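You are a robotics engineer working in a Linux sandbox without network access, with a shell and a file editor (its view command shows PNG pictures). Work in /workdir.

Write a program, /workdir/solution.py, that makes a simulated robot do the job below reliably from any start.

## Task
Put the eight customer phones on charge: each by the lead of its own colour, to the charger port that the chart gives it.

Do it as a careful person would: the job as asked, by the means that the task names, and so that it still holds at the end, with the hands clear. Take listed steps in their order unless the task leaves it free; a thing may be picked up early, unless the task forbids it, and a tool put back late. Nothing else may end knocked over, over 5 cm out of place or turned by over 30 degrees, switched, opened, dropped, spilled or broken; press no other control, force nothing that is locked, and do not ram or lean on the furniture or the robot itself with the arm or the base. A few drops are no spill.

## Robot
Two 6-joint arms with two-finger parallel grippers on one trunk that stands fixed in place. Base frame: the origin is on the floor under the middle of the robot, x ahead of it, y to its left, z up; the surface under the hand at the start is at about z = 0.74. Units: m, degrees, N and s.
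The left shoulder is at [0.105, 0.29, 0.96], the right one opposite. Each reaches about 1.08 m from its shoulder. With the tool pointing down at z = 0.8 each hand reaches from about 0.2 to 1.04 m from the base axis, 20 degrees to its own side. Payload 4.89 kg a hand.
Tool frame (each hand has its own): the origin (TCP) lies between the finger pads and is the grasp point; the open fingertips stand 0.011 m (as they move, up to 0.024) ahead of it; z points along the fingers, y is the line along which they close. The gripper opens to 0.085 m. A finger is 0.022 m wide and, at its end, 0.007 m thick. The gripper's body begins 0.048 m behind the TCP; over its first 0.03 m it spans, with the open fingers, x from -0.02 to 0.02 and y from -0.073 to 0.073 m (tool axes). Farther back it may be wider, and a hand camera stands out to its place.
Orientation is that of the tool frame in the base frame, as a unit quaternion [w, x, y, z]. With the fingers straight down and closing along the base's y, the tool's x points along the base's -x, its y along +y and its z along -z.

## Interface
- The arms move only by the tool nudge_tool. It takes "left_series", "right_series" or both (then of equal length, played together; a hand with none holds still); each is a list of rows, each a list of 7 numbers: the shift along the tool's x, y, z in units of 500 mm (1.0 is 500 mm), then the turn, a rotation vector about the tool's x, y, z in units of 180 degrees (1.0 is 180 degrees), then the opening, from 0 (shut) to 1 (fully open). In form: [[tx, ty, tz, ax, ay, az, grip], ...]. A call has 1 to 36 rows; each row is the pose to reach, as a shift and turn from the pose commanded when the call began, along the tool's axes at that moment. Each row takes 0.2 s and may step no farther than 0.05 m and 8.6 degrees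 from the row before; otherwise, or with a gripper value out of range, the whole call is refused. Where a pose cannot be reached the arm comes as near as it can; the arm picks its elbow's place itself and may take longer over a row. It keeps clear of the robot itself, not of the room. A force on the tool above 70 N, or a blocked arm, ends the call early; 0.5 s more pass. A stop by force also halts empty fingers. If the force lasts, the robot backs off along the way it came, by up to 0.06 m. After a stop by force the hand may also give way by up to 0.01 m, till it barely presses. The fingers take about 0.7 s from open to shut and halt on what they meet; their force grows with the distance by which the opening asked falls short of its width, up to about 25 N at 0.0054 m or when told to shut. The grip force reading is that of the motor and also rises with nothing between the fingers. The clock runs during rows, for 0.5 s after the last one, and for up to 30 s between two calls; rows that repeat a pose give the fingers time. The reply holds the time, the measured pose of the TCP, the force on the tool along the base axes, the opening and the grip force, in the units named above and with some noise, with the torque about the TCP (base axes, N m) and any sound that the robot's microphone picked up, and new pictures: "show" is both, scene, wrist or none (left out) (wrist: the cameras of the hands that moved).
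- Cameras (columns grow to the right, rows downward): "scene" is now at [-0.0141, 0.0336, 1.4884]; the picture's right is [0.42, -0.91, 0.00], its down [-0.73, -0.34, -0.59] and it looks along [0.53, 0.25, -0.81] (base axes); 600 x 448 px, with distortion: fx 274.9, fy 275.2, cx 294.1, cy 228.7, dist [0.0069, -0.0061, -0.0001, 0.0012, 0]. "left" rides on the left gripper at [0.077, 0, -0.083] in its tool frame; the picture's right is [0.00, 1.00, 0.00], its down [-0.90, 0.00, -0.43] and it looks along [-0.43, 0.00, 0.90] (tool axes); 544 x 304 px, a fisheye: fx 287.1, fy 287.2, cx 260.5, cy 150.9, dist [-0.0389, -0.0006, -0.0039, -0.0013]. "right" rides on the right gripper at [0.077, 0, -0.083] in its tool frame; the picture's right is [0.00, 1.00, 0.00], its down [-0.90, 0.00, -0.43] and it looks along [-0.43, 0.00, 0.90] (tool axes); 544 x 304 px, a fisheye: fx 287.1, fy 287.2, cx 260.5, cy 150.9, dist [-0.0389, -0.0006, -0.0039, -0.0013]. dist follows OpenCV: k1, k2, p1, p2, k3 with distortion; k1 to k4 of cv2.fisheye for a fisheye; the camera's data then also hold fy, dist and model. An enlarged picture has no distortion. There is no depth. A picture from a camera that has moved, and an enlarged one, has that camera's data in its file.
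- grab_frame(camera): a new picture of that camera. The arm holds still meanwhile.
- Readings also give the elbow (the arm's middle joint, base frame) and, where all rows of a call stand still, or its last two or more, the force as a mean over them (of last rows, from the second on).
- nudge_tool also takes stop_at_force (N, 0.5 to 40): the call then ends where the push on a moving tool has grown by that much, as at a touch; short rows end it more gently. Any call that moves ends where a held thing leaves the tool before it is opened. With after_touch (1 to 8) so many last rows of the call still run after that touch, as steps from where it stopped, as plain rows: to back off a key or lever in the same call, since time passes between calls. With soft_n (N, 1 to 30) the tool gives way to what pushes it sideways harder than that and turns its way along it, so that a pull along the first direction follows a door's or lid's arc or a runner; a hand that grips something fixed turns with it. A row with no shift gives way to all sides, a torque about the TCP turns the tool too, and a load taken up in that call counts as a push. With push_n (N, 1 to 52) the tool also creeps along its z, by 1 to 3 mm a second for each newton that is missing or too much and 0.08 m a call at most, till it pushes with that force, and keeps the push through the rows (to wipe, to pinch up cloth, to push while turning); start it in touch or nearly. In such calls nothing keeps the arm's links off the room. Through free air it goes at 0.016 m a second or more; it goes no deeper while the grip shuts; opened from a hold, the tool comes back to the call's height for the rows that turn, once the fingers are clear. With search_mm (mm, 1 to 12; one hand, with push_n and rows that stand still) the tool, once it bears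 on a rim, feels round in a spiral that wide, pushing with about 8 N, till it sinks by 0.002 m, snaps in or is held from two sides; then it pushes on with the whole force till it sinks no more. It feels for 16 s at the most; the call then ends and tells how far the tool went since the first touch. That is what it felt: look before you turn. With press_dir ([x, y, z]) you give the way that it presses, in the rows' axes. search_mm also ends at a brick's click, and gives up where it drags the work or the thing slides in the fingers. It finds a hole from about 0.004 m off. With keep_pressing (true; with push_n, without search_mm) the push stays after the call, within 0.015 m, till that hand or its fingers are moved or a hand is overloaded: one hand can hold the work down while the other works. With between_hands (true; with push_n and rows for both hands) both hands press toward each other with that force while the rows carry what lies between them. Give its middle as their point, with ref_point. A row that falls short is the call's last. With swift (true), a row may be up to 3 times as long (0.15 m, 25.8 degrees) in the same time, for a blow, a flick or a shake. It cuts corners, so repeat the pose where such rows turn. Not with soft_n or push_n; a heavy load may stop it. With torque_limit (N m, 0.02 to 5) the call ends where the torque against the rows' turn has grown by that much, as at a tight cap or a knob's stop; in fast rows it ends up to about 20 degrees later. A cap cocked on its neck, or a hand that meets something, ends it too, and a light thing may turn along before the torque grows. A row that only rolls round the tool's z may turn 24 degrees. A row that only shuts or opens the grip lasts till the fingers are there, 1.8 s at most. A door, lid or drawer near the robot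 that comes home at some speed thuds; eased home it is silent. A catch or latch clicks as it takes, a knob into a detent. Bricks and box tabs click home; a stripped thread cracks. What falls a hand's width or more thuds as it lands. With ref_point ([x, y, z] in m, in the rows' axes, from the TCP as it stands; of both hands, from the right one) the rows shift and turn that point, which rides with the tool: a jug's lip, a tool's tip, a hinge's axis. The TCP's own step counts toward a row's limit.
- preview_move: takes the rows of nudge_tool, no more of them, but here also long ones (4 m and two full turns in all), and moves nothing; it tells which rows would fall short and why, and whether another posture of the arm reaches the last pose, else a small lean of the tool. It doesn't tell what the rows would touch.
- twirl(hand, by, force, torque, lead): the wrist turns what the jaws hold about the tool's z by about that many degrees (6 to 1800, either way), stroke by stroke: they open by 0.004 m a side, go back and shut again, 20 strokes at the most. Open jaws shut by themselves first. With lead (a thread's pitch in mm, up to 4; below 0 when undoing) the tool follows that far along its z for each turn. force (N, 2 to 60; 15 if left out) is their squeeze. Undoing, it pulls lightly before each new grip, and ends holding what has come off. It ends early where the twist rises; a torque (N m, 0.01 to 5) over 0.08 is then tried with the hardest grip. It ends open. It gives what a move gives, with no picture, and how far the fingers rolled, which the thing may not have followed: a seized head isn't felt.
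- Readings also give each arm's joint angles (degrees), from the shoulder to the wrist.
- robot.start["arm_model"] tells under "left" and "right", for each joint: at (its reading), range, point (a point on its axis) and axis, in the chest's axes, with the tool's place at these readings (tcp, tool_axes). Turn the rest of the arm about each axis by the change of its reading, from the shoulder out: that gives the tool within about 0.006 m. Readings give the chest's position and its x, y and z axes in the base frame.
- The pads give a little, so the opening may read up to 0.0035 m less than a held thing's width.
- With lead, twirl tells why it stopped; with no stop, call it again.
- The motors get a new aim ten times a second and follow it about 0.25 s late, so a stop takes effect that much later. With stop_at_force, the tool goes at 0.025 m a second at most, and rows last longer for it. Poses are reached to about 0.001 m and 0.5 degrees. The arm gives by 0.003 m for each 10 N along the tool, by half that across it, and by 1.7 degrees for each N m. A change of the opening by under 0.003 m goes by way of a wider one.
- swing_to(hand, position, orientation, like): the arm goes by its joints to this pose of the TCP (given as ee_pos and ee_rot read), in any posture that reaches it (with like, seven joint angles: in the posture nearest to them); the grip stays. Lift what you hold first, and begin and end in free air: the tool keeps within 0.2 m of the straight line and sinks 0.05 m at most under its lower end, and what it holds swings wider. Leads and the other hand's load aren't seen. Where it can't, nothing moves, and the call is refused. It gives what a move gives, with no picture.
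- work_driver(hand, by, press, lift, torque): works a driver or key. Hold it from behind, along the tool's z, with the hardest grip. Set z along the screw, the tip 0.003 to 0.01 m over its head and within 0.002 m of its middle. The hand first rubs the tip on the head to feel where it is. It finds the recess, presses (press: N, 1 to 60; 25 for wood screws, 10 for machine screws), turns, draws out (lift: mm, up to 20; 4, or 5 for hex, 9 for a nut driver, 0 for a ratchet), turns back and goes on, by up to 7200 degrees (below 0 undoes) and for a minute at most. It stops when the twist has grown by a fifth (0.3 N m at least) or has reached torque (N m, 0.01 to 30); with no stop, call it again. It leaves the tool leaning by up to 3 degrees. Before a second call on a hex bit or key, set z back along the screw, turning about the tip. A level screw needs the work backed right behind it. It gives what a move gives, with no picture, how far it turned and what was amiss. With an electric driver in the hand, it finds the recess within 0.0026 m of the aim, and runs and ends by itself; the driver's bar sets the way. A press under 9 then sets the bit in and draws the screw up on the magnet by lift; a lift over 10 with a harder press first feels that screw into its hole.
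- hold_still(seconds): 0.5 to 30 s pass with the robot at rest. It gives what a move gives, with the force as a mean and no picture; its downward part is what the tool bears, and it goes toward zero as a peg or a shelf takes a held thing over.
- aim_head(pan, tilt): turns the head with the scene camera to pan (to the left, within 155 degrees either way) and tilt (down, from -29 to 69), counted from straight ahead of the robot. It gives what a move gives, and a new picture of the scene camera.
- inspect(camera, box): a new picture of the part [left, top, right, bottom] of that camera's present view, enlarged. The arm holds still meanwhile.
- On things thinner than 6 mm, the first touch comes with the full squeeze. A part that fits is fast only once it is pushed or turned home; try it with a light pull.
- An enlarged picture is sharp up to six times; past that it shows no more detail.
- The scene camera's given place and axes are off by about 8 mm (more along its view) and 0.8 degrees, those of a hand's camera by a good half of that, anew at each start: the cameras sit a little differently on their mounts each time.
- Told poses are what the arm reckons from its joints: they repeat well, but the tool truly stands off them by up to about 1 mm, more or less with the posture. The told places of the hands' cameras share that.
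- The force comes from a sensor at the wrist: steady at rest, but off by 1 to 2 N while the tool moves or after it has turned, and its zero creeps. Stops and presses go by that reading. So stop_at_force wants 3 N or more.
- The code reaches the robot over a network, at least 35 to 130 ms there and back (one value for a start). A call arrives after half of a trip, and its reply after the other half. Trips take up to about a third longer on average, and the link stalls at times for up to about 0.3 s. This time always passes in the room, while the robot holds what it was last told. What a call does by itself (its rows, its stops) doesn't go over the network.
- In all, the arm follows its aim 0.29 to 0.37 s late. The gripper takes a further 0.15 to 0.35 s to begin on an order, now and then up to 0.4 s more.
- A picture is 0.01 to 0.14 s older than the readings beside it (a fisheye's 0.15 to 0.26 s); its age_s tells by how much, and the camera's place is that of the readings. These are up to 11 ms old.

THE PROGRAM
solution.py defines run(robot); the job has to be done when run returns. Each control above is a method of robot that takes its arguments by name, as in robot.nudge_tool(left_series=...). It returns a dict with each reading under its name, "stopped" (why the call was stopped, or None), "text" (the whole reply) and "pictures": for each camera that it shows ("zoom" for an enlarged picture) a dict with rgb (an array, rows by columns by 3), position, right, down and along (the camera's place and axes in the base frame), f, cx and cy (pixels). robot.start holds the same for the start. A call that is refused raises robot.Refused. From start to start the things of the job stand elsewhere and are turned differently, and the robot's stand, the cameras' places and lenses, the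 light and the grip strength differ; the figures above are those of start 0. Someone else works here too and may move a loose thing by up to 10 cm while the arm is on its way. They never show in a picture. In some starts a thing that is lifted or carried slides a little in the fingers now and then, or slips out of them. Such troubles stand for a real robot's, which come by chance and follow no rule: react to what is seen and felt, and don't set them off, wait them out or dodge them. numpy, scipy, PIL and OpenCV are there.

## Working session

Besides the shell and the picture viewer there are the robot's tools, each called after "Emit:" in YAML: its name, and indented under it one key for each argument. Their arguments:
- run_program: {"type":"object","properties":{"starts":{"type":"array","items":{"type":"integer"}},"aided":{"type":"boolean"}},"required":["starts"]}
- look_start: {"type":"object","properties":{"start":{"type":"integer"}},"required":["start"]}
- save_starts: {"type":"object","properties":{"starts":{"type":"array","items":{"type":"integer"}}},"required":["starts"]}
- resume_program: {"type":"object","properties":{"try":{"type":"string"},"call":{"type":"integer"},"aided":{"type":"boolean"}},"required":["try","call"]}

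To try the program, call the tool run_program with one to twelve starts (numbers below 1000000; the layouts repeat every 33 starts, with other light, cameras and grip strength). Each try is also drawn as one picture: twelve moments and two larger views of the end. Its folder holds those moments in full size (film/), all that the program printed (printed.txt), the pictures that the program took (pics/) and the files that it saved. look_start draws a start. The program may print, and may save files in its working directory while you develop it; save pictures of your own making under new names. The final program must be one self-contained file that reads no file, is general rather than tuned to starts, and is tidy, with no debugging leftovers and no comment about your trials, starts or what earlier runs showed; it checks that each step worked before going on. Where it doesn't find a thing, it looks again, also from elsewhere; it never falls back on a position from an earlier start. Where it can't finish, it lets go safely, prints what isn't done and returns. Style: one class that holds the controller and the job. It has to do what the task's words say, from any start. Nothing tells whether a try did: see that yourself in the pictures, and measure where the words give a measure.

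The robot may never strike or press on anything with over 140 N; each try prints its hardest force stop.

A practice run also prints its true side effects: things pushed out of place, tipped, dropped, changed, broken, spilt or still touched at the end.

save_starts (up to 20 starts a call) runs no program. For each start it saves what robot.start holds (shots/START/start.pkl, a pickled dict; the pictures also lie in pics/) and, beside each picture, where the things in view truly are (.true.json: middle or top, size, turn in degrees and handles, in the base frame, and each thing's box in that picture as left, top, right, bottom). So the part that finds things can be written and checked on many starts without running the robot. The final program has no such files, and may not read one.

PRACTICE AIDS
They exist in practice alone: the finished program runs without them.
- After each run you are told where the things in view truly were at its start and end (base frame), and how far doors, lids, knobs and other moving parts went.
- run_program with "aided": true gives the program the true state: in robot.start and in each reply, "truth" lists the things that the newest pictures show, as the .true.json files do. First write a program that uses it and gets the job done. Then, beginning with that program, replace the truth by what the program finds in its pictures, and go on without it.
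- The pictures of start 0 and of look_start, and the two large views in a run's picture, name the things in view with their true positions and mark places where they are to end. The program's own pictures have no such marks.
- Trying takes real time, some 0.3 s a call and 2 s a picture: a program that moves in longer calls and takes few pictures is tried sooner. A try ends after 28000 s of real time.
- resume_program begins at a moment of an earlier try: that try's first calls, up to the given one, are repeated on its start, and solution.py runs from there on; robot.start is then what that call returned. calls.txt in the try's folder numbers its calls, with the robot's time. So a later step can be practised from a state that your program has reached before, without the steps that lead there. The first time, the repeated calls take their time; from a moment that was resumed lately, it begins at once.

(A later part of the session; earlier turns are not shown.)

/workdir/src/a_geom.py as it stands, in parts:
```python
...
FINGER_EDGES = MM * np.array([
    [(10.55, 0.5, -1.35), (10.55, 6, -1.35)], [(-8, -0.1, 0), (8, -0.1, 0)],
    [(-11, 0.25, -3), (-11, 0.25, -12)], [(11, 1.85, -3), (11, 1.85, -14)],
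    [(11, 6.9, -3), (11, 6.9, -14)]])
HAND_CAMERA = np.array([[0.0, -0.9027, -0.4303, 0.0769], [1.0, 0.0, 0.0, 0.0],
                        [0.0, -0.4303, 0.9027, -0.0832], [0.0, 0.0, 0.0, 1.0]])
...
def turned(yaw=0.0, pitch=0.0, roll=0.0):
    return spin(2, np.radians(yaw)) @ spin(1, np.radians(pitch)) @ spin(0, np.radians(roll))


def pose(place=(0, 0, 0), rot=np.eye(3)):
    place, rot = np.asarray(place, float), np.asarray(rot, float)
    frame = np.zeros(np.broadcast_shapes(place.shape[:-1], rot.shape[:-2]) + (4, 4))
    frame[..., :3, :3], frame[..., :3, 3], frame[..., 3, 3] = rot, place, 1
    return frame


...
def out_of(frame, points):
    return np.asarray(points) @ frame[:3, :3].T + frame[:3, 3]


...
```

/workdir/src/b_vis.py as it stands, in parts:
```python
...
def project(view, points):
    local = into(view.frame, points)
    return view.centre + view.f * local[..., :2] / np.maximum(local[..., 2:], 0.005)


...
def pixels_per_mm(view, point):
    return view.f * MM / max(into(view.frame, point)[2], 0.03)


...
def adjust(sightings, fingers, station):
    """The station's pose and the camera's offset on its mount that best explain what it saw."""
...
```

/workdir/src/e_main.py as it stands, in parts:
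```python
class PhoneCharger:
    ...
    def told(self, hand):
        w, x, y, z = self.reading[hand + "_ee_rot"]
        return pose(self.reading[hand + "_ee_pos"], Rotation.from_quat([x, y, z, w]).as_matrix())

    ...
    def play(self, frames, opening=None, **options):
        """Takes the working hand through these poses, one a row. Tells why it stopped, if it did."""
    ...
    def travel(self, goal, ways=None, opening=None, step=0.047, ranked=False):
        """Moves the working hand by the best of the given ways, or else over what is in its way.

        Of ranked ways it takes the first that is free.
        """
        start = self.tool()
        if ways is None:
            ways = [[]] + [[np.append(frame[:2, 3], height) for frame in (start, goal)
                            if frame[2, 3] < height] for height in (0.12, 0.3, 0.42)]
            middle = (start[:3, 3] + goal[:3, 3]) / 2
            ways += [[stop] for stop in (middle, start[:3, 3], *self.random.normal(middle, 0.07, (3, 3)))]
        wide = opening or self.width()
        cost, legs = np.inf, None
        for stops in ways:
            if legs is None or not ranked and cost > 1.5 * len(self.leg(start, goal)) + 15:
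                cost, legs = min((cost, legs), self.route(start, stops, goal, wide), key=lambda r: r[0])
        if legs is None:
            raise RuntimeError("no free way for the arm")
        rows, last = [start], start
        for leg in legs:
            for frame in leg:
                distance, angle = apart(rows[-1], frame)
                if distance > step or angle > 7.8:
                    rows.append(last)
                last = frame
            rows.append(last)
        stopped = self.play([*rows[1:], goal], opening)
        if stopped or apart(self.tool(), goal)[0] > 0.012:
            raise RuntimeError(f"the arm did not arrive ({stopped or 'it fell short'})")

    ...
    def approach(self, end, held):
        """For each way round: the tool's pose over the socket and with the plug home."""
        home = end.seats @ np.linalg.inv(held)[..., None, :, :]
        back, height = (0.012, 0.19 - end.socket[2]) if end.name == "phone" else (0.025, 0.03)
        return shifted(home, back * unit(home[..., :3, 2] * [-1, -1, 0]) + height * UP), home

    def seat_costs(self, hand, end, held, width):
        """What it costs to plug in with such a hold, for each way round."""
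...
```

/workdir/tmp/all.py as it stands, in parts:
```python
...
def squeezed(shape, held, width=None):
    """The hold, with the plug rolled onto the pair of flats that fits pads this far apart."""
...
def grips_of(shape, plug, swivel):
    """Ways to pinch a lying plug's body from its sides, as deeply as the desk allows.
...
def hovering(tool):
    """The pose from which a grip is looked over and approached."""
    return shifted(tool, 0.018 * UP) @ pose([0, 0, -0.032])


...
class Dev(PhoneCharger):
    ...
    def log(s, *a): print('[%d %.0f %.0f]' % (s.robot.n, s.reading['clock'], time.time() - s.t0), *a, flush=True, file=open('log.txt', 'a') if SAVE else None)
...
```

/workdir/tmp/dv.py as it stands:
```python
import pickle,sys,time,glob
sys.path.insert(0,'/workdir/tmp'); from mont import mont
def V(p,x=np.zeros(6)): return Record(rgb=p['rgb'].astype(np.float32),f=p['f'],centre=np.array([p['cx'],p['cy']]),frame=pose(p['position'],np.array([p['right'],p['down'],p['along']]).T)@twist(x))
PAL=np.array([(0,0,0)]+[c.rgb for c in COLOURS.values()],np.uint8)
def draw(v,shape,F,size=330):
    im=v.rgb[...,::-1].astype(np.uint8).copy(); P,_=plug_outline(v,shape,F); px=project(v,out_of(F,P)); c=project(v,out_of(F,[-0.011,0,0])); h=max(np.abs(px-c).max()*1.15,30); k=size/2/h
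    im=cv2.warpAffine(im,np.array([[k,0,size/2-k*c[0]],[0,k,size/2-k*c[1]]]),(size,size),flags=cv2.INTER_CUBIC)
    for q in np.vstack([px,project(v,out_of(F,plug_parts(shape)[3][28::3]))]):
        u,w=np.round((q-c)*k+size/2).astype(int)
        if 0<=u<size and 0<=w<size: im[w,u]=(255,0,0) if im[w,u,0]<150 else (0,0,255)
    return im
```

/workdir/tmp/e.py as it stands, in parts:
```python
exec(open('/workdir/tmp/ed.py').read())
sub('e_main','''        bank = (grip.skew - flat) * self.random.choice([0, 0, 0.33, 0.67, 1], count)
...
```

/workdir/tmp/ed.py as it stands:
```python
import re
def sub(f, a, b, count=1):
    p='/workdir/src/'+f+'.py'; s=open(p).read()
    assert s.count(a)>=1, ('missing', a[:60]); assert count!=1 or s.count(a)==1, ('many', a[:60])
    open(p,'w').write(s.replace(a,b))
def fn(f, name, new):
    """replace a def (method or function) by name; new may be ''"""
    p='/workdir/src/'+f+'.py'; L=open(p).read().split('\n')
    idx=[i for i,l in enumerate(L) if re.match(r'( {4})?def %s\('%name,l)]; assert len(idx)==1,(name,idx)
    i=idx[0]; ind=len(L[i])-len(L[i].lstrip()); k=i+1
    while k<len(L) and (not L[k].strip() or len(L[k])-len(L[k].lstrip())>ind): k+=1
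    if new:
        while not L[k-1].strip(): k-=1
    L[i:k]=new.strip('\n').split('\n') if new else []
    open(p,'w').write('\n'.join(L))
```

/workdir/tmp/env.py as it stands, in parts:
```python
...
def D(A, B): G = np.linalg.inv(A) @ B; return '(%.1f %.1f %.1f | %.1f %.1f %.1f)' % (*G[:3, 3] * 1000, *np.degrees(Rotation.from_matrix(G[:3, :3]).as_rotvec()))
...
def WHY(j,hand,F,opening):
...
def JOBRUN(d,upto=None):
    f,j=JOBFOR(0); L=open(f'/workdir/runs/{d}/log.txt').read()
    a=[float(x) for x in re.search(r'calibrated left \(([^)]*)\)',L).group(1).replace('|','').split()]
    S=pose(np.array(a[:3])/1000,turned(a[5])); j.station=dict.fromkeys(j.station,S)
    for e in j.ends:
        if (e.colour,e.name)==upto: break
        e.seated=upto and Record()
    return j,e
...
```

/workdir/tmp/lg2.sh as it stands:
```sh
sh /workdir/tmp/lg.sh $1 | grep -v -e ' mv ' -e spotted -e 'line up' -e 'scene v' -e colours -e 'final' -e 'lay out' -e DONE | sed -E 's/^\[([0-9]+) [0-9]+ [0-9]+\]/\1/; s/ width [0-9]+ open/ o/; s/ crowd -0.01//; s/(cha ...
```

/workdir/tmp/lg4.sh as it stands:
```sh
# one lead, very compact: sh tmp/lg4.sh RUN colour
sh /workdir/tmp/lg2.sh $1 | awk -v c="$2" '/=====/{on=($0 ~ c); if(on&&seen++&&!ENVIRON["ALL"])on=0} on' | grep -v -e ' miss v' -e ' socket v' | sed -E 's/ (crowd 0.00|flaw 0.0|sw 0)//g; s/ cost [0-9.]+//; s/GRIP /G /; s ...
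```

Emit:
run_program:
  starts: [272,270,246,268,196,276,274,234]

```text
start 272: the program ran to its end; ended at 75 s after 77 calls; force stops 0; side effects: none; picture: runs/022_start272/film.png
truly, at the start (base frame, m): red lead middle [0.898, 0.594, 0.742]; red charger plug middle [0.895, 0.493, 0.744], turned 9.0 degrees; red phone plug middle [0.932, 0.499, 0.744], turned 101.0 degrees; blue lead middle [0.837, 0.483, 0.742]; yellow lead middle [0.758, 0.61, 0.742]; yellow charger plug middle [0.702, 0.526, 0.744], turned -23.0 degrees; yellow phone plug middle [0.737, 0.51, 0.745], turned -65.0 degrees; green lead middle [0.575, 0.535, 0.742]; green charger plug middle [0.553, 0.436, 0.744], turned -1.0 degrees; green phone plug middle [0.591, 0.435, 0.744], turned 92.0 degrees; white lead middle [0.572, 0.116, 0.742]; white charger plug middle [0.549, 0.214, 0.744], turned 3.0 degrees; white phone plug middle [0.587, 0.215, 0.744], turned 85.0 degrees; orange lead middle [0.722, 0.017, 0.743]; orange charger plug middle [0.709, 0.117, 0.744], turned -2.0 degrees; orange phone plug middle [0.746, 0.116, 0.745], turned -6.0 degrees
truly, at the end (base frame, m): red lead middle [0.898, 0.594, 0.742]; red charger plug middle [0.895, 0.493, 0.744], turned 9.0 degrees; red phone plug middle [0.932, 0.499, 0.744], turned 101.0 degrees; blue lead middle [0.837, 0.483, 0.742]; yellow lead middle [0.758, 0.61, 0.742]; yellow charger plug middle [0.702, 0.526, 0.744], turned -23.0 degrees; yellow phone plug middle [0.737, 0.51, 0.745], turned -65.0 degrees; green lead middle [0.575, 0.535, 0.742]; green charger plug middle [0.553, 0.436, 0.744], turned -1.0 degrees; green phone plug middle [0.591, 0.435, 0.744], turned 92.0 degrees; white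 lead middle [0.572, 0.116, 0.742]; white charger plug middle [0.549, 0.214, 0.744], turned 3.0 degrees; white phone plug middle [0.587, 0.215, 0.744], turned 85.0 degrees; orange lead middle [0.722, 0.017, 0.743]; orange charger plug middle [0.709, 0.117, 0.744], turned -2.0 degrees; orange phone plug middle [0.746, 0.116, 0.745], turned -6.0 degrees
END seated 0 pics 44 real 119

start 270: the program ran to its end; ended at 62 s after 75 calls; force stops 0; side effects: none; picture: runs/022_start270/film.png
truly, at the start (base frame, m): red lead middle [0.84, 0.556, 0.743]; red charger plug middle [0.869, 0.464, 0.745], turned 31.0 degrees; red phone plug middle [0.905, 0.474, 0.744], turned 131.0 degrees; blue lead middle [0.863, 0.452, 0.742]; blue charger plug middle [0.851, 0.352, 0.744], turned 4.0 degrees; yellow lead middle [0.752, 0.52, 0.742]; yellow charger plug middle [0.757, 0.419, 0.744], turned 14.0 degrees; yellow phone plug middle [0.794, 0.426, 0.745], turned -29.0 degrees; green lead middle [0.484, 0.493, 0.742]; green charger plug middle [0.5, 0.393, 0.744], turned 20.0 degrees; green phone plug middle [0.535, 0.406, 0.744], turned 113.0 degrees; white lead middle [0.56, -0.016, 0.742]; white charger plug middle [0.497, 0.063, 0.744], turned 28.0 degrees; white phone plug middle [0.53, 0.08, 0.744], turned 110.0 degrees; orange lead middle [0.672, -0.077, 0.742]; orange charger plug middle [0.638, 0.018, 0.744], turned 8.0 degrees
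truly, at the end (base frame, m): red lead middle [0.84, 0.556, 0.743]; red charger plug middle [0.869, 0.464, 0.745], turned 31.0 degrees; red phone plug middle [0.905, 0.474, 0.744], turned 131.0 degrees; blue lead middle [0.863, 0.452, 0.742]; blue charger plug middle [0.851, 0.352, 0.744], turned 4.0 degrees; yellow lead middle [0.752, 0.52, 0.742]; yellow charger plug middle [0.757, 0.419, 0.744], turned 14.0 degrees; yellow phone plug middle [0.794, 0.426, 0.745], turned -29.0 degrees; green lead middle [0.484, 0.493, 0.742]; green charger plug middle [0.5, 0.393, 0.744], turned 20.0 degrees; green phone plug middle [0.535, 0.406, 0.744], turned 113.0 degrees; white lead middle [0.56, -0.016, 0.742]; white charger plug middle [0.497, 0.063, 0.744], turned 28.0 degrees; white phone plug middle [0.53, 0.08, 0.744], turned 110.0 degrees; orange lead middle [0.672, -0.077, 0.742]; orange charger plug middle [0.638, 0.018, 0.744], turned 8.0 degrees
END seated 0 pics 43 real 113

start 246: the program ran to its end; ended at 72 s after 75 calls; force stops 0; side effects: none; picture: runs/022_start246/film.png
truly, at the start (base frame, m): red lead middle [0.778, 0.583, 0.742]; red charger plug middle [0.727, 0.497, 0.745], turned -20.0 degrees; red phone plug middle [0.762, 0.484, 0.744], turned 80.0 degrees; blue lead middle [0.685, 0.48, 0.743]; blue charger plug middle [0.73, 0.424, 0.744], turned 1.0 degrees; blue phone plug middle [0.768, 0.425, 0.744], turned 142.0 degrees; yellow lead middle [0.601, 0.518, 0.742]; yellow charger plug middle [0.635, 0.423, 0.744], turned 30.0 degrees; yellow phone plug middle [0.669, 0.441, 0.745], turned -57.0 degrees; green lead middle [0.453, 0.541, 0.742]; green charger plug middle [0.448, 0.44, 0.744], turned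 9.0 degrees; green phone plug middle [0.486, 0.446, 0.744], turned 102.0 degrees; white lead middle [0.433, -0.006, 0.742]; white charger plug middle [0.402, 0.09, 0.744], turned 7.0 degrees; white phone plug middle [0.439, 0.095, 0.744], turned 89.0 degrees; orange lead middle [0.546, -0.065, 0.743]
truly, at the end (base frame, m): red lead middle [0.778, 0.583, 0.742]; red charger plug middle [0.727, 0.497, 0.745], turned -20.0 degrees; red phone plug middle [0.762, 0.484, 0.744], turned 80.0 degrees; blue lead middle [0.685, 0.48, 0.743]; blue charger plug middle [0.73, 0.424, 0.744], turned 1.0 degrees; blue phone plug middle [0.768, 0.425, 0.744], turned 142.0 degrees; yellow lead middle [0.601, 0.518, 0.742]; yellow charger plug middle [0.635, 0.423, 0.744], turned 30.0 degrees; yellow phone plug middle [0.669, 0.441, 0.745], turned -57.0 degrees; green lead middle [0.453, 0.541, 0.742]; green charger plug middle [0.448, 0.44, 0.744], turned 9.0 degrees; green phone plug middle [0.486, 0.446, 0.744], turned 102.0 degrees; white lead middle [0.433, -0.006, 0.742]; white charger plug middle [0.402, 0.09, 0.744], turned 7.0 degrees; white phone plug middle [0.439, 0.095, 0.744], turned 89.0 degrees; orange lead middle [0.546, -0.065, 0.743]
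END seated 0 pics 43 real 113

start 268: the program ran to its end; ended at 70 s after 75 calls; force stops 0; side effects: none; picture: runs/022_start268/film.png
truly, at the start (base frame, m): red lead middle [0.714, 0.609, 0.742]; red charger plug middle [0.72, 0.508, 0.744], turned 15.0 degrees; red phone plug middle [0.757, 0.518, 0.744], turned 111.0 degrees; blue lead middle [0.681, 0.52, 0.742]; blue phone plug middle [0.747, 0.441, 0.744], turned 149.0 degrees; yellow lead middle [0.575, 0.641, 0.742]; yellow charger plug middle [0.541, 0.563, 0.744], turned -29.0 degrees; yellow phone plug middle [0.573, 0.543, 0.745], turned -48.0 degrees; green lead middle [0.454, 0.626, 0.742]; green charger plug middle [0.424, 0.53, 0.744], turned -7.0 degrees; green phone plug middle [0.461, 0.526, 0.744], turned 86.0 degrees; white lead middle [0.441, -0.025, 0.742]; white charger plug middle [0.46, 0.074, 0.744], turned -22.0 degrees; white phone plug middle [0.495, 0.06, 0.744], turned 25.0 degrees; orange lead middle [0.504, 0.119, 0.742]; orange charger plug middle [0.434, 0.194, 0.744], turned 20.0 degrees
truly, at the end (base frame, m): red lead middle [0.714, 0.609, 0.742]; red charger plug middle [0.72, 0.508, 0.744], turned 15.0 degrees; red phone plug middle [0.757, 0.518, 0.744], turned 111.0 degrees; blue lead middle [0.681, 0.52, 0.742]; blue phone plug middle [0.747, 0.441, 0.744], turned 149.0 degrees; yellow lead middle [0.575, 0.641, 0.742]; yellow charger plug middle [0.541, 0.563, 0.744], turned -29.0 degrees; yellow phone plug middle [0.573, 0.543, 0.745], turned -48.0 degrees; green lead middle [0.454, 0.626, 0.742]; green charger plug middle [0.424, 0.53, 0.744], turned -7.0 degrees; green phone plug middle [0.461, 0.526, 0.744], turned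 86.0 degrees; white lead middle [0.441, -0.025, 0.742]; white charger plug middle [0.46, 0.074, 0.744], turned -22.0 degrees; white phone plug middle [0.495, 0.06, 0.744], turned 25.0 degrees; orange lead middle [0.504, 0.119, 0.742]; orange charger plug middle [0.434, 0.194, 0.744], turned 20.0 degrees
END seated 0 pics 43 real 116

start 196: the program ran to its end; ended at 76 s after 75 calls; force stops 0; side effects: none; picture: runs/022_start196/film.png
truly, at the start (base frame, m): red lead middle [0.758, 0.432, 0.745]; red phone plug middle [0.825, 0.36, 0.744], turned 92.0 degrees; blue lead middle [0.75, 0.545, 0.742]; blue charger plug middle [0.701, 0.457, 0.744], turned -18.0 degrees; blue phone plug middle [0.737, 0.445, 0.744], turned 55.0 degrees; yellow lead middle [0.501, 0.531, 0.742]; yellow charger plug middle [0.498, 0.43, 0.744], turned 10.0 degrees; yellow phone plug middle [0.536, 0.435, 0.745], turned -167.0 degrees; green lead middle [0.493, 0.44, 0.746]; green charger plug middle [0.423, 0.367, 0.744], turned -27.0 degrees; green phone plug middle [0.457, 0.351, 0.744], turned 99.0 degrees; white lead middle [0.499, 0.013, 0.742]; white charger plug middle [0.445, 0.099, 0.744], turned 21.0 degrees; white phone plug middle [0.48, 0.112, 0.744], turned 103.0 degrees; orange lead middle [0.605, -0.041, 0.742]; orange charger plug middle [0.592, 0.059, 0.744], turned -3.0 degrees
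truly, at the end (base frame, m): red lead middle [0.758, 0.432, 0.745]; red phone plug middle [0.825, 0.36, 0.744], turned 92.0 degrees; blue lead middle [0.75, 0.545, 0.742]; blue charger plug middle [0.701, 0.457, 0.744], turned -18.0 degrees; blue phone plug middle [0.737, 0.445, 0.744], turned 55.0 degrees; yellow lead middle [0.501, 0.531, 0.742]; yellow charger plug middle [0.498, 0.43, 0.744], turned 10.0 degrees; yellow phone plug middle [0.536, 0.435, 0.745], turned -167.0 degrees; green lead middle [0.493, 0.44, 0.746]; green charger plug middle [0.423, 0.367, 0.744], turned -27.0 degrees; green phone plug middle [0.457, 0.351, 0.744], turned 99.0 degrees; white lead middle [0.499, 0.013, 0.742]; white charger plug middle [0.445, 0.099, 0.744], turned 21.0 degrees; white phone plug middle [0.48, 0.112, 0.744], turned 103.0 degrees; orange lead middle [0.605, -0.041, 0.742]; orange charger plug middle [0.592, 0.059, 0.744], turned -3.0 degrees
END seated 0 pics 43 real 122

start 276: the program ran to its end; ended at 75 s after 75 calls; force stops 0; side effects: none; picture: runs/022_start276/film.png
truly, at the start (base frame, m): red lead middle [0.862, 0.569, 0.742]; red phone plug middle [0.878, 0.47, 0.744], turned 90.0 degrees; blue lead middle [0.782, 0.666, 0.742]; blue charger plug middle [0.73, 0.579, 0.744], turned -20.0 degrees; blue phone plug middle [0.766, 0.566, 0.744], turned 68.0 degrees; yellow lead middle [0.67, 0.68, 0.742]; yellow charger plug middle [0.639, 0.585, 0.744], turned -10.0 degrees; yellow phone plug middle [0.677, 0.577, 0.745], turned -94.0 degrees; green lead middle [0.485, 0.546, 0.742]; green charger plug middle [0.521, 0.451, 0.744], turned 32.0 degrees; green phone plug middle [0.553, 0.471, 0.744], turned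 125.0 degrees; white lead middle [0.535, 0.109, 0.742]; white charger plug middle [0.517, 0.208, 0.744], turned -1.0 degrees; white phone plug middle [0.555, 0.207, 0.744], turned 81.0 degrees; orange lead middle [0.672, 0.076, 0.742]; orange charger plug middle [0.664, 0.176, 0.744], turned -7.0 degrees
truly, at the end (base frame, m): red lead middle [0.862, 0.569, 0.742]; red phone plug middle [0.878, 0.47, 0.744], turned 90.0 degrees; blue lead middle [0.782, 0.666, 0.742]; blue charger plug middle [0.73, 0.579, 0.744], turned -20.0 degrees; blue phone plug middle [0.766, 0.566, 0.744], turned 68.0 degrees; yellow lead middle [0.67, 0.68, 0.742]; yellow charger plug middle [0.639, 0.585, 0.744], turned -10.0 degrees; yellow phone plug middle [0.677, 0.577, 0.745], turned -94.0 degrees; green lead middle [0.485, 0.546, 0.742]; green charger plug middle [0.521, 0.451, 0.744], turned 32.0 degrees; green phone plug middle [0.553, 0.471, 0.744], turned 125.0 degrees; white lead middle [0.535, 0.109, 0.742]; white charger plug middle [0.517, 0.208, 0.744], turned -1.0 degrees; white phone plug middle [0.555, 0.207, 0.744], turned 81.0 degrees; orange lead middle [0.672, 0.076, 0.742]; orange charger plug middle [0.664, 0.176, 0.744], turned -7.0 degrees
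END seated 0 pics 43 real 116

start 274: the program ran to its end; ended at 75 s after 75 calls; force stops 0; side effects: none; picture: runs/022_start274/film.png
truly, at the start (base frame, m): red lead middle [0.795, 0.527, 0.742]; red charger plug middle [0.779, 0.427, 0.744], turned 2.0 degrees; red phone plug middle [0.817, 0.429, 0.744], turned 94.0 degrees; blue lead middle [0.652, 0.572, 0.742]; blue charger plug middle [0.632, 0.473, 0.744], turned -1.0 degrees; blue phone plug middle [0.67, 0.473, 0.744], turned 87.0 degrees; yellow lead middle [0.502, 0.581, 0.742]; yellow charger plug middle [0.511, 0.48, 0.744], turned 16.0 degrees; yellow phone plug middle [0.547, 0.489, 0.745], turned -26.0 degrees; green lead middle [0.431, 0.45, 0.742]; green charger plug middle [0.36, 0.379, 0.744], turned -34.0 degrees; green phone plug middle [0.391, 0.358, 0.744], turned 59.0 degrees; white lead middle [0.469, 0.039, 0.742]; white charger plug middle [0.425, 0.13, 0.744], turned 15.0 degrees; white phone plug middle [0.462, 0.139, 0.744], turned 96.0 degrees; orange lead middle [0.588, 0.001, 0.742]
truly, at the end (base frame, m): red lead middle [0.795, 0.527, 0.742]; red charger plug middle [0.779, 0.427, 0.744], turned 2.0 degrees; red phone plug middle [0.817, 0.429, 0.744], turned 94.0 degrees; blue lead middle [0.652, 0.572, 0.742]; blue charger plug middle [0.632, 0.473, 0.744], turned -1.0 degrees; blue phone plug middle [0.67, 0.473, 0.744], turned 87.0 degrees; yellow lead middle [0.502, 0.581, 0.742]; yellow charger plug middle [0.511, 0.48, 0.744], turned 16.0 degrees; yellow phone plug middle [0.547, 0.489, 0.745], turned -26.0 degrees; green lead middle [0.431, 0.45, 0.742]; green charger plug middle [0.36, 0.379, 0.744], turned -34.0 degrees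; green phone plug middle [0.391, 0.358, 0.744], turned 59.0 degrees; white lead middle [0.469, 0.039, 0.742]; white charger plug middle [0.425, 0.13, 0.744], turned 15.0 degrees; white phone plug middle [0.462, 0.139, 0.744], turned 96.0 degrees; orange lead middle [0.588, 0.001, 0.742]
END seated 0 pics 43 real 120

start 234: the program ran to its end; ended at 75 s after 75 calls; force stops 0; side effects: none; picture: runs/022_start234/film.png
truly, at the start (base frame, m): red lead middle [0.889, 0.466, 0.743]; red charger plug middle [0.861, 0.369, 0.744], turned -5.0 degrees; red phone plug middle [0.899, 0.365, 0.744], turned 130.0 degrees; blue lead middle [0.858, 0.509, 0.743]; blue charger plug middle [0.784, 0.438, 0.744], turned -37.0 degrees; blue phone plug middle [0.814, 0.421, 0.745], turned -127.0 degrees; yellow lead middle [0.767, 0.494, 0.742]; yellow charger plug middle [0.694, 0.424, 0.744], turned -36.0 degrees; yellow phone plug middle [0.724, 0.401, 0.745], turned -128.0 degrees; green lead middle [0.577, 0.373, 0.742]; green charger plug middle [0.545, 0.277, 0.744], turned -7.0 degrees; green phone plug middle [0.583, 0.272, 0.744], turned 86.0 degrees; white lead middle [0.587, -0.078, 0.742]; white charger plug middle [0.518, -0.005, 0.744], turned 32.0 degrees; white phone plug middle [0.55, 0.015, 0.744], turned 114.0 degrees; orange lead middle [0.763, -0.057, 0.742]
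truly, at the end (base frame, m): red lead middle [0.889, 0.466, 0.743]; red charger plug middle [0.861, 0.369, 0.744], turned -5.0 degrees; red phone plug middle [0.899, 0.365, 0.744], turned 130.0 degrees; blue lead middle [0.858, 0.509, 0.743]; blue charger plug middle [0.784, 0.438, 0.744], turned -37.0 degrees; blue phone plug middle [0.814, 0.421, 0.745], turned -127.0 degrees; yellow lead middle [0.767, 0.494, 0.742]; yellow charger plug middle [0.694, 0.424, 0.744], turned -36.0 degrees; yellow phone plug middle [0.724, 0.401, 0.745], turned -128.0 degrees; green lead middle [0.577, 0.373, 0.742]; green charger plug middle [0.545, 0.277, 0.744], turned -7.0 degrees; green phone plug middle [0.583, 0.272, 0.744], turned 86.0 degrees; white lead middle [0.587, -0.078, 0.742]; white charger plug middle [0.518, -0.005, 0.744], turned 32.0 degrees; white phone plug middle [0.55, 0.015, 0.744], turned 114.0 degrees; orange lead middle [0.763, -0.057, 0.742]
END seated 0 pics 43 real 115
```

```bash
cd /workdir; cat > tmp/f6.py <<'EOF'
exec(open('tmp/env.py').read())
Rr=lambda l:[(Record(**v),a,b) for v,a,b in l]
allm=[]
for d in sorted(glob.glob('runs/022_*')):
    REC,extra=pickle.load(open(d+'/cal.pkl','rb'))
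    h,si,fi,r=REC[-1]; si,fi=Rr(si),Rr(fi); st=r[0]
    e0=Rr([e[0] for e in extra if len(e[0][1])>1]); e1=Rr([e[1] for e in extra if len(e[1][1])>1])
    full=adjust(si[:1]+e1,[],st); old=adjust(si,[],st); both=adjust(si+e1,fi,st)
    f=lambda r:'%s %s %.2f'%((r[0][:3,3]*1000).round(1),D(np.eye(4),r[1]),r[2])
    print(d[9:],'old',f(old),'\n   new',f(r),'\n   many',f(full))
    m=np.array([(px-project(Record(f=v.f,centre=v.centre,frame=HAND_CAMERA@full[1]),tip))/pixels_per_mm(v,tip) for v,tip,px in fi]).reshape(3,4)
    allm.append(np.median(m,0))
    def res(S,r): return np.array([((project(Record(f=v.f,centre=v.centre,frame=v.told@r[1]),out_of(r[0],l))-p)/pixels_per_mm(v,out_of(r[0],l.mean(0)))).mean(0) for v,l,p in S])
    print('   fingers',np.median(m,0).round(2),'spread',np.ptp(m,axis=0).round(1),'rms first/second/std',*[np.sqrt((res(S,both)**2).sum(1).mean()).round(2) for S in(e0,e1,si)])
print(np.mean(allm,0).round(2),np.std(allm,0).round(2))
EOF
python tmp/f6.py
```

```text
start196 old [578.4 253.7 740.2] (3.6 -2.7 7.1 | 0.2 0.3 0.2) 0.04 
   new [578.7 254.  740. ] (3.7 -3.5 7.2 | 0.0 0.3 0.0) 0.07 
   many [578.3 253.9 740.4] (3.3 -2.5 6.9 | 0.2 0.4 0.0) 0.07
   fingers [-0.38  0.6  -0.31  0.6 ] spread [0.2 0.1 0.  0.2] rms first/second/std 0.23 0.16 0.2
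start234 old [677.5 204.2 740.6] (1.1 1.0 7.3 | 0.1 0.1 0.1) 0.07 
   new [677.8 204.2 740.3] (1.1 0.5 7.9 | -0.0 0.1 -0.0) 0.05 
   many [677.5 203.9 740.7] (0.9 1.9 7.6 | 0.2 0.1 0.0) 0.08
   fingers [-0.35  0.97 -0.13  0.97] spread [0.1 0.3 0.  0.1] rms first/second/std 0.26 0.24 0.25
start246 old [528.1 253.9 740.7] (-1.5 0.2 2.3 | -0.1 -0.4 -0.1) 0.04 
   new [527.5 254.4 740. ] (-1.8 -1.4 2.8 | -0.3 -0.3 -0.2) 0.05 
   many [528.  254.7 740.4] (-1.7 -1.7 2.2 | -0.4 -0.3 -0.1) 0.06
   fingers [-0.1   0.16  0.53  0.14] spread [0.2 0.4 5.4 0.3] rms first/second/std 0.27 0.15 0.27
start268 old [529.8 303.3 740.6] (-1.4 -0.8 8.1 | 0.1 -0.5 -0.1) 0.06 
   new [528.5 304.1 739.9] (-1.7 -2.5 8.0 | 0.1 -0.3 -0.0) 0.09 
   many [527.9 303.6 740.3] (-1.6 -1.8 7.6 | 0.3 -0.5 0.1) 0.04
   fingers [-0.36  0.35 -0.2   0.42] spread [0.2 0.2 0.1 0.8] rms first/second/std 0.27 0.13 0.42
start270 old [627.2 253.4 740.2] (2.0 1.6 0.2 | -0.1 0.5 -0.4) 0.04 
   new [627.4 253.2 740. ] (1.6 1.2 0.7 | -0.2 0.5 -0.3) 0.07 
   many [627.3 253.5 740.5] (1.6 1.8 0.2 | -0.1 0.5 -0.4) 0.05
   fingers [-0.05  0.59  0.29  0.45] spread [0.  0.1 0.1 0.2] rms first/second/std 0.38 0.13 0.14
start272 old [678.3 304.5 740.6] (1.8 5.6 3.4 | 0.2 0.4 0.2) 0.08 
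   new [678.4 303.1 740.5] (0.7 4.2 3.3 | -0.1 0.4 0.1) 0.06 
   many [679.1 303.5 740.3] (0.6 5.4 3.7 | 0.0 0.5 0.1) 0.07
   fingers [0.38 0.89 0.02 0.85] spread [0.1 0.  0.  0.2] rms first/second/std 0.16 0.18 0.28
start274 old [529.4 303.8 740.5] (-1.3 3.6 -3.2 | -0.2 -0.1 0.2) 0.03 
   new [528.6 304.2 740.1] (-1.5 2.7 -3.4 | -0.2 -0.1 0.3) 0.08 
   many [528.4 304.8 740.9] (-1.0 2.3 -4.2 | -0.3 -0.1 0.2) 0.08
   fingers [ 0.23 -0.01  0.72 -0.17] spread [0.1 0.2 0.2 0.2] rms first/second/std 0.35 0.21 0.21
start276 old [628.1 354.1 739.7] (-1.8 3.3 -2.4 | 0.3 -0.4 -0.7) 0.06 
   new [628.  353.9 739.6] (-2.1 3.1 -2.3 | 0.2 -0.4 -0.5) 0.06 
   many [628.1 354.8 739.4] (-1.3 4.5 -2.0 | 0.5 -0.3 -0.5) 0.06
   fingers [0.98 0.87 0.73 0.87] spread [0.  0.1 0.  0.1] rms first/second/std 0.42 0.16 0.17
[0.04 0.55 0.21 0.52] [0.44 0.34 0.39 0.37]
```

```bash
cd /workdir; cat > tmp/e1.py <<'EOF'
exec(open('/workdir/tmp/ed.py').read())
sub('a_geom','''    [(10.55, 0.5, -1.35), (10.55, 6, -1.35)], [(-8, -0.1, 0), (8, -0.1, 0)],
    [(-11, 0.25, -3), (-11, 0.25, -12)], [(11, 1.85, -3), (11, 1.85, -14)],
    [(11, 6.9, -3), (11, 6.9, -14)]])
''','''    [(10.1, 0.5, -1.6), (10.1, 6, -1.6)], [(-8, -0.1, -0.2), (8, -0.1, -0.2)],
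    [(-11.4, 0.25, -3), (-11.4, 0.25, -12)], [(10.6, 1.85, -3), (10.6, 1.85, -14)],
    [(10.6, 6.9, -3), (10.6, 6.9, -14)]])
''')
sub('e_main','self.play([*rows[1:], goal], opening)','self.play(rows[1:] + 3 * [goal], opening)')
EOF
python tmp/e1.py; sed -i 's/pose(HAND_CAMERA, *HAND_CAMERA_AXES)/HAND_CAMERA/' tmp/fake.py
cat > tmp/f7.py <<'EOF'
import re,glob
# what the two leans of draw_out felt after missed pushes on phones
for d in sorted(glob.glob('runs/01[578]_*')+glob.glob('runs/021_*')):
    L=open(d+'/log.txt').read().split('\n'); g=''; o=[]
    for i,l in enumerate(L):
        if 'GRIP' in l: g=l
        if 'PUSH False' in l and 'phone' in g:
            o.append(l.split()[0][1:]+':'+''.join('S' if 'stopped' in L[i-k] else '-' for k in(5,3)))
    if o: print(d[5:],*o)
EOF
python tmp/f7.py; sh tmp/lg4.sh 021_start233 red; sh tmp/lg4.sh 021_start269 red
```

```text
015_start137 139:S-
015_start160 550:-S 566:-S
015_start162 102:S- 399:S- 411:--
015_start163 86:S-
017_start166 381:S-
017_start169 487:-- 499:--
017_start193 270:S-
017_start196 275:S- 291:S-
018_start240 234:S-
018_start244 282:S-
018_start246 174:S- 324:S- 435:S- 562:S-
021_start265 277:S- 439:S- 455:S-
021_start268 333:-- 349:-- 365:S- 528:-S
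021_start269 83:-- 103:S- 116:--
021_start270 82:SS 125:-- 137:-- 149:-- 177:-- 189:-- 215:-- 245:-- 257:-- 269:-- 297:-- 309:-- 321:-- 349:-- 361:-- 373:--
021_start272 137:S- 195:-- 245:-- 373:-- 418:-- 552:S- 652:-- 737:-- 754:S-
021_start282 410:S- 453:S-
27 ===== red ; sv [-.09 .21] 14 ; sv [.19 .21] 15
35 m17 (229 200 3.9 | -83 2 0) .95 ; G d0 s96 x-1 flaw .5 k0
48 m19 (-182 -62 4.3 | -117 15 -8) .96 ; G d1 s42 x1 k-8
54 hv20 .95 ; T3(.9) ; sv [-.16 -.02] 21
66 m23 (-113 -21 4.6 | -131 0 42) .96 ; G d0 s85 x1 flaw .9 k42
72 RELEASE (-183 18 16 | 140 -0 0) ; sv [-.18 .02] 24
80 m26 (-171 20 4.6 | -168 0 26) .91 ; G d0 s85 x1 flaw 3.0 k26
86 RELEASE (-183 60 12 | 109 -0 0) ; sv [-.18 .06] 27
94 m29 (-175 47 7.3 | 169 -8 11) .89
96 m30 (-176 47 7.1 | 169 -8 10) .90 ; G d0 s113 x1 k10
102 RELEASE (-191 .8 10 | 177 -0 0) ; sv [-.18 .01] 31
110 m33 (-143 21 4.3 | -178 -0 17) .94 ; G d0 s85 x1 flaw 2.0 k17
116 RELEASE (-178 -43 9.8 | -142 0 0) ; sv [-.16 -.03] 34
124 m36 (-114 23 4.1 | -175 -0 16) .93 ; G d0 s85 x1 flaw 2.1 k16
130 RELEASE (-166 -47 9.9 | -163 -0 0) ; sv [-.16 -.04] 37
138 m39 (-97 10 5.2 | -165 -1 18) .93 ; G d0 s85 x1 flaw 1.8 k18
144 RELEASE (-167 -49 10 | -158 0 -0) ; sv [-.16 -.04] 40
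152 m42 (-95 5.8 4.2 | -163 0 16) .94 ; G d0 s85 x1 flaw 1.7 k16
158 RELEASE (-137 -79 15 | -152 0 -0) ; sv [-.13 -.07] 43
166 m45 (-131 -51 4.4 | -153 0 20) .95 ; G d0 s85 x1 flaw 2.9 k20
172 RELEASE (-191 56 12 | 130 -0 -0) ; sv [-.19 .06] 46
180 m48 (-178 47 7.6 | 169 -9 -172) .97
182 m49 (-178 47 7.4 | 169 -9 -172) .96 ; G d0 s113 x1 k-172
188 RELEASE (-167 205 10 | 135 -0 180) ; sv [-.15 .19] 50
196 m52 (-163 204 4.0 | 127 0 18) .95 ; G d1 s42 x1 flaw 2.6 k18
202 hv53 .96 ; T2(.3)
27 ===== red ; sv [-.09 .21] 14 ; sv [.19 .21] 15
35 m17 (221 206 3.9 | -74 -0 -1) .92 ; G d0 s90 x1 flaw .8 k-1
48 m19 (-171 -70 3.7 | -115 10 -1) .95 ; G d1 s35 x1 k-1
54 hv20 .93 ; T3(.8) ; sv [-.19 .04] 21
66 m23 (-143 3.3 4.8 | -154 9 -20) .93
68 m24 (-143 3.3 5.0 | -154 9 -20) .71 ; G d1 s58 x-1 k-11
74 hv25 .79 ; F9(-20)
88 hv28 .79 ; F15(-20)
108 hv31 .67 ; F7(-20)
120 TROUBLE its plug did not go into the socket
123 RELEASE (-201 127 18 | 149 0 -0)
126 CHECK pops 1
132 seen .00 1.00 1.00 1.00 1.00 1.00 1.00 1.00 1.00 1.00 1.00 1.00 1.00 1.00 1.00 1.00 v36 ; sv [. .08] 37
138 m39 (-187 122 4.6 | 143 -0 0) .93 ; G d0 s85 x1 k0
145 RELEASE (-162 155 5.2 | 93 -0 -0) ; sv [-.15 -.06] 40
153 m42 (-140 -55 6.9 | 27 -0 25) .91
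155 m43 (-140 -55 6.4 | 27 -0 25) .91 ; G d1 s42 x1 flaw 2.7 k25
162 hv44 .93 ; T3(2.7) ; sv [-.19 .04] 45
174 m47 (-82 51 3.7 | -4 1 -4) .93 ; G d0 s85 x-1 flaw .2 k-4
180 RELEASE (-203 128 5.7 | 153 0 0) ; sv [-.19 .12] 48
188 m50 (-146 170 3.9 | 88 2 -12) .97 ; G d1 s42 x1 crowd .05 flaw .4 k-12
194 hv51 .88 ; T2(-.1)
```

```bash
cd /workdir; cat > tmp/f8.py <<'EOF'
exec(open('tmp/env.py').read())
j,e=JOBRUN('021_start233',('red','phone')); j.calibrated=['left']
for p in [(-143,21,4.3,-178,0,17),(-131,-51,4.4,-153,0,20),(-113,-21,4.6,-131,0,42)]:
    plug=pose(np.array(p[:3])/1000,turned(*p[3:])); print(p)
    for g in grips_of(e.shape,plug,0):
        if abs(g.skew-p[5])>1.5 or g.slope in (30,50,79,90,102,113,125,135): continue
        h=squeezed(e.shape,g.held); b,home=j.approach(e,h)
        print('  ',g.slope,g.side,'flaw %.1f'%g.flaw,WHY(j,'left',g.tool,g.width+.014),WHY(j,'left',hovering(g.tool),g.width+.014),'| seat',j.seat_costs('left',e,h,g.width).round(1),*[WHY(j,'left',x,g.width) for x in home])
EOF
python tmp/f8.py
```

```text
(-143, 21, 4.3, -178, 0, 17)
   35 1 flaw 2.1 wrist/charger-39,wrist/phones-29 wrist/charger-11,wrist/phones-12 | seat [inf 0.1] fore/wall-47 ok5
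   35 -1 flaw 2.1 J6 J6 | seat [inf 0.1] fore/wall-47 ok5
   42 1 flaw 2.1 wrist/charger-25,wrist/phones-1 ok4 | seat [inf 0.1] fore/wall-65 ok4
   42 -1 flaw 2.1 J6 J6 | seat [inf 0.1] fore/wall-65 ok4
   58 1 flaw 2.1 wrist/charger-4 ok30 | seat [inf inf] fore/wall-99 wrist/phones-20
   58 -1 flaw 2.1 J6 J6 | seat [inf 0.1] fore/wall-99 ok3
   65 1 flaw 2.1 ok7 ok40 | seat [inf inf] fore/wall-111 wrist/phones-21
   65 -1 flaw 2.1 J6 J6 | seat [inf 24.] fore/wall-111 wrist/phones-3
   72 1 flaw 2.1 ok6 ok52 | seat [inf inf] fore/wall-121 wrist/phones-23
   72 -1 flaw 2.1 J6 J6 | seat [inf inf] fore/wall-121 wrist/phones-16
   85 1 flaw 2.1 ok6 ok56 | seat [inf inf] J5 J6
   85 -1 flaw 2.1 fing/desk-1 ok56 | seat [inf inf] J5 wrist/phones-26
   96 1 flaw 2.1 fing/desk-1 ok56 | seat [inf inf] J5 J234
   96 -1 flaw 2.1 ok6 ok56 | seat [inf inf] J5 J234
   108 1 flaw 2.1 fing/desk-0 ok55 | seat [inf inf] fore/wall-197 J234
   108 -1 flaw 2.1 ok6 ok55 | seat [inf inf] fore/wall-197 J234
   118 1 flaw 2.1 ok7 ok53 | seat [inf inf] wrist/desk-26,fore/wall-184,fing/phones-1 J234
   118 -1 flaw 2.1 ok7 ok53 | seat [inf inf] wrist/desk-26,fore/wall-184 J234
(-131, -51, 4.4, -153, 0, 20)
   35 1 flaw 2.9 wrist/charger-37,wrist/phones-18 wrist/charger-11,wrist/phones-2 | seat [inf 0.1] fore/wall-46 ok5
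   35 -1 flaw 2.9 wrist/desk-13,wrist/charger-36,wrist/phones-18 wrist/charger-20,wrist/phones-2 | seat [inf 0.1] fore/wall-46 ok5
   42 1 flaw 2.9 wrist/charger-25 ok4 | seat [inf 0.1] fore/wall-65 ok4
   42 -1 flaw 2.9 wrist/charger-44 wrist/charger-19 | seat [inf 0.1] fore/wall-65 ok4
   58 1 flaw 2.9 wrist/charger-4 ok35 | seat [inf inf] fore/wall-99 wrist/phones-20
   58 -1 flaw 2.9 wrist/charger-22 ok23 | seat [inf 0.1] fore/wall-99 ok3
   65 1 flaw 2.9 ok7 ok43 | seat [inf inf] fore/wall-110 wrist/phones-21
   65 -1 flaw 2.9 wrist/charger-8 ok36 | seat [ inf 24.2] fore/wall-110 wrist/phones-3
   72 1 flaw 2.9 ok6 ok51 | seat [inf inf] fore/wall-121 wrist/phones-23
   72 -1 flaw 2.9 fing/desk-0 ok47 | seat [inf inf] fore/wall-121 wrist/phones-16
   85 1 flaw 2.9 ok6 ok56 | seat [inf inf] J5 J6
   85 -1 flaw 2.9 fing/desk-1 ok56 | seat [inf inf] J5 wrist/phones-26
   96 1 flaw 2.9 fing/desk-1 ok56 | seat [inf inf] J5 J234
   96 -1 flaw 2.9 ok6 ok56 | seat [inf inf] J5 J234
   108 1 flaw 2.9 fing/desk-0 ok55 | seat [inf inf] fore/wall-197 J234
   108 -1 flaw 2.9 ok6 ok55 | seat [inf inf] fore/wall-197 J234
   118 1 flaw 2.9 ok7 ok46 | seat [inf inf] wrist/desk-26,fore/wall-184,fing/phones-1 J234
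   118 -1 flaw 2.9 ok7 ok46 | seat [inf inf] wrist/desk-26,fore/wall-184 J234
(-113, -21, 4.6, -131, 0, 42)
   35 1 flaw 0.9 wrist/charger-23 wrist/charger-11 | seat [inf 0.5] fore/wall-15 ok3
   35 -1 flaw 0.9 wrist/desk-13,wrist/charger-31 wrist/charger-37 | seat [inf 0.5] fore/wall-15 ok3
   42 1 flaw 0.9 wrist/charger-21 ok-7 | seat [inf 0.5] fore/wall-28 ok3
   42 -1 flaw 0.9 wrist/charger-35 wrist/charger-19 | seat [inf 0.5] fore/wall-28 ok3
   58 1 flaw 0.9 ok0 ok11 | seat [inf inf] fore/wall-52 J3
   58 -1 flaw 0.9 wrist/charger-22 ok1 | seat [inf inf] fore/wall-52 J3
   65 1 flaw 0.9 ok6 ok25 | seat [inf inf] fore/wall-61 J234
   65 -1 flaw 0.9 wrist/charger-8 ok3 | seat [inf inf] fore/wall-61 J234
   72 1 flaw 0.9 ok6 ok37 | seat [inf inf] fore/wall-70 J234
   72 -1 flaw 0.9 fing/desk-0 ok16 | seat [inf inf] fore/wall-70 J234
   85 1 flaw 0.9 ok6 ok46 | seat [inf inf] J5 J2346
   85 -1 flaw 0.9 fing/desk-1 ok46 | seat [inf inf] J5 J234
   96 1 flaw 0.9 fing/desk-1 ok54 | seat [inf inf] J4 J2346
   96 -1 flaw 0.9 ok6 ok54 | seat [inf inf] J4 J234
   108 1 flaw 0.9 fing/desk-0 ok55 | seat [inf inf] J4 J234
   108 -1 flaw 0.9 ok6 ok55 | seat [inf inf] J4 J234
   118 1 flaw 0.9 ok7 ok51 | seat [inf inf] J4 J234
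   118 -1 flaw 0.9 ok7 ok51 | seat [inf inf] J4 J234
```

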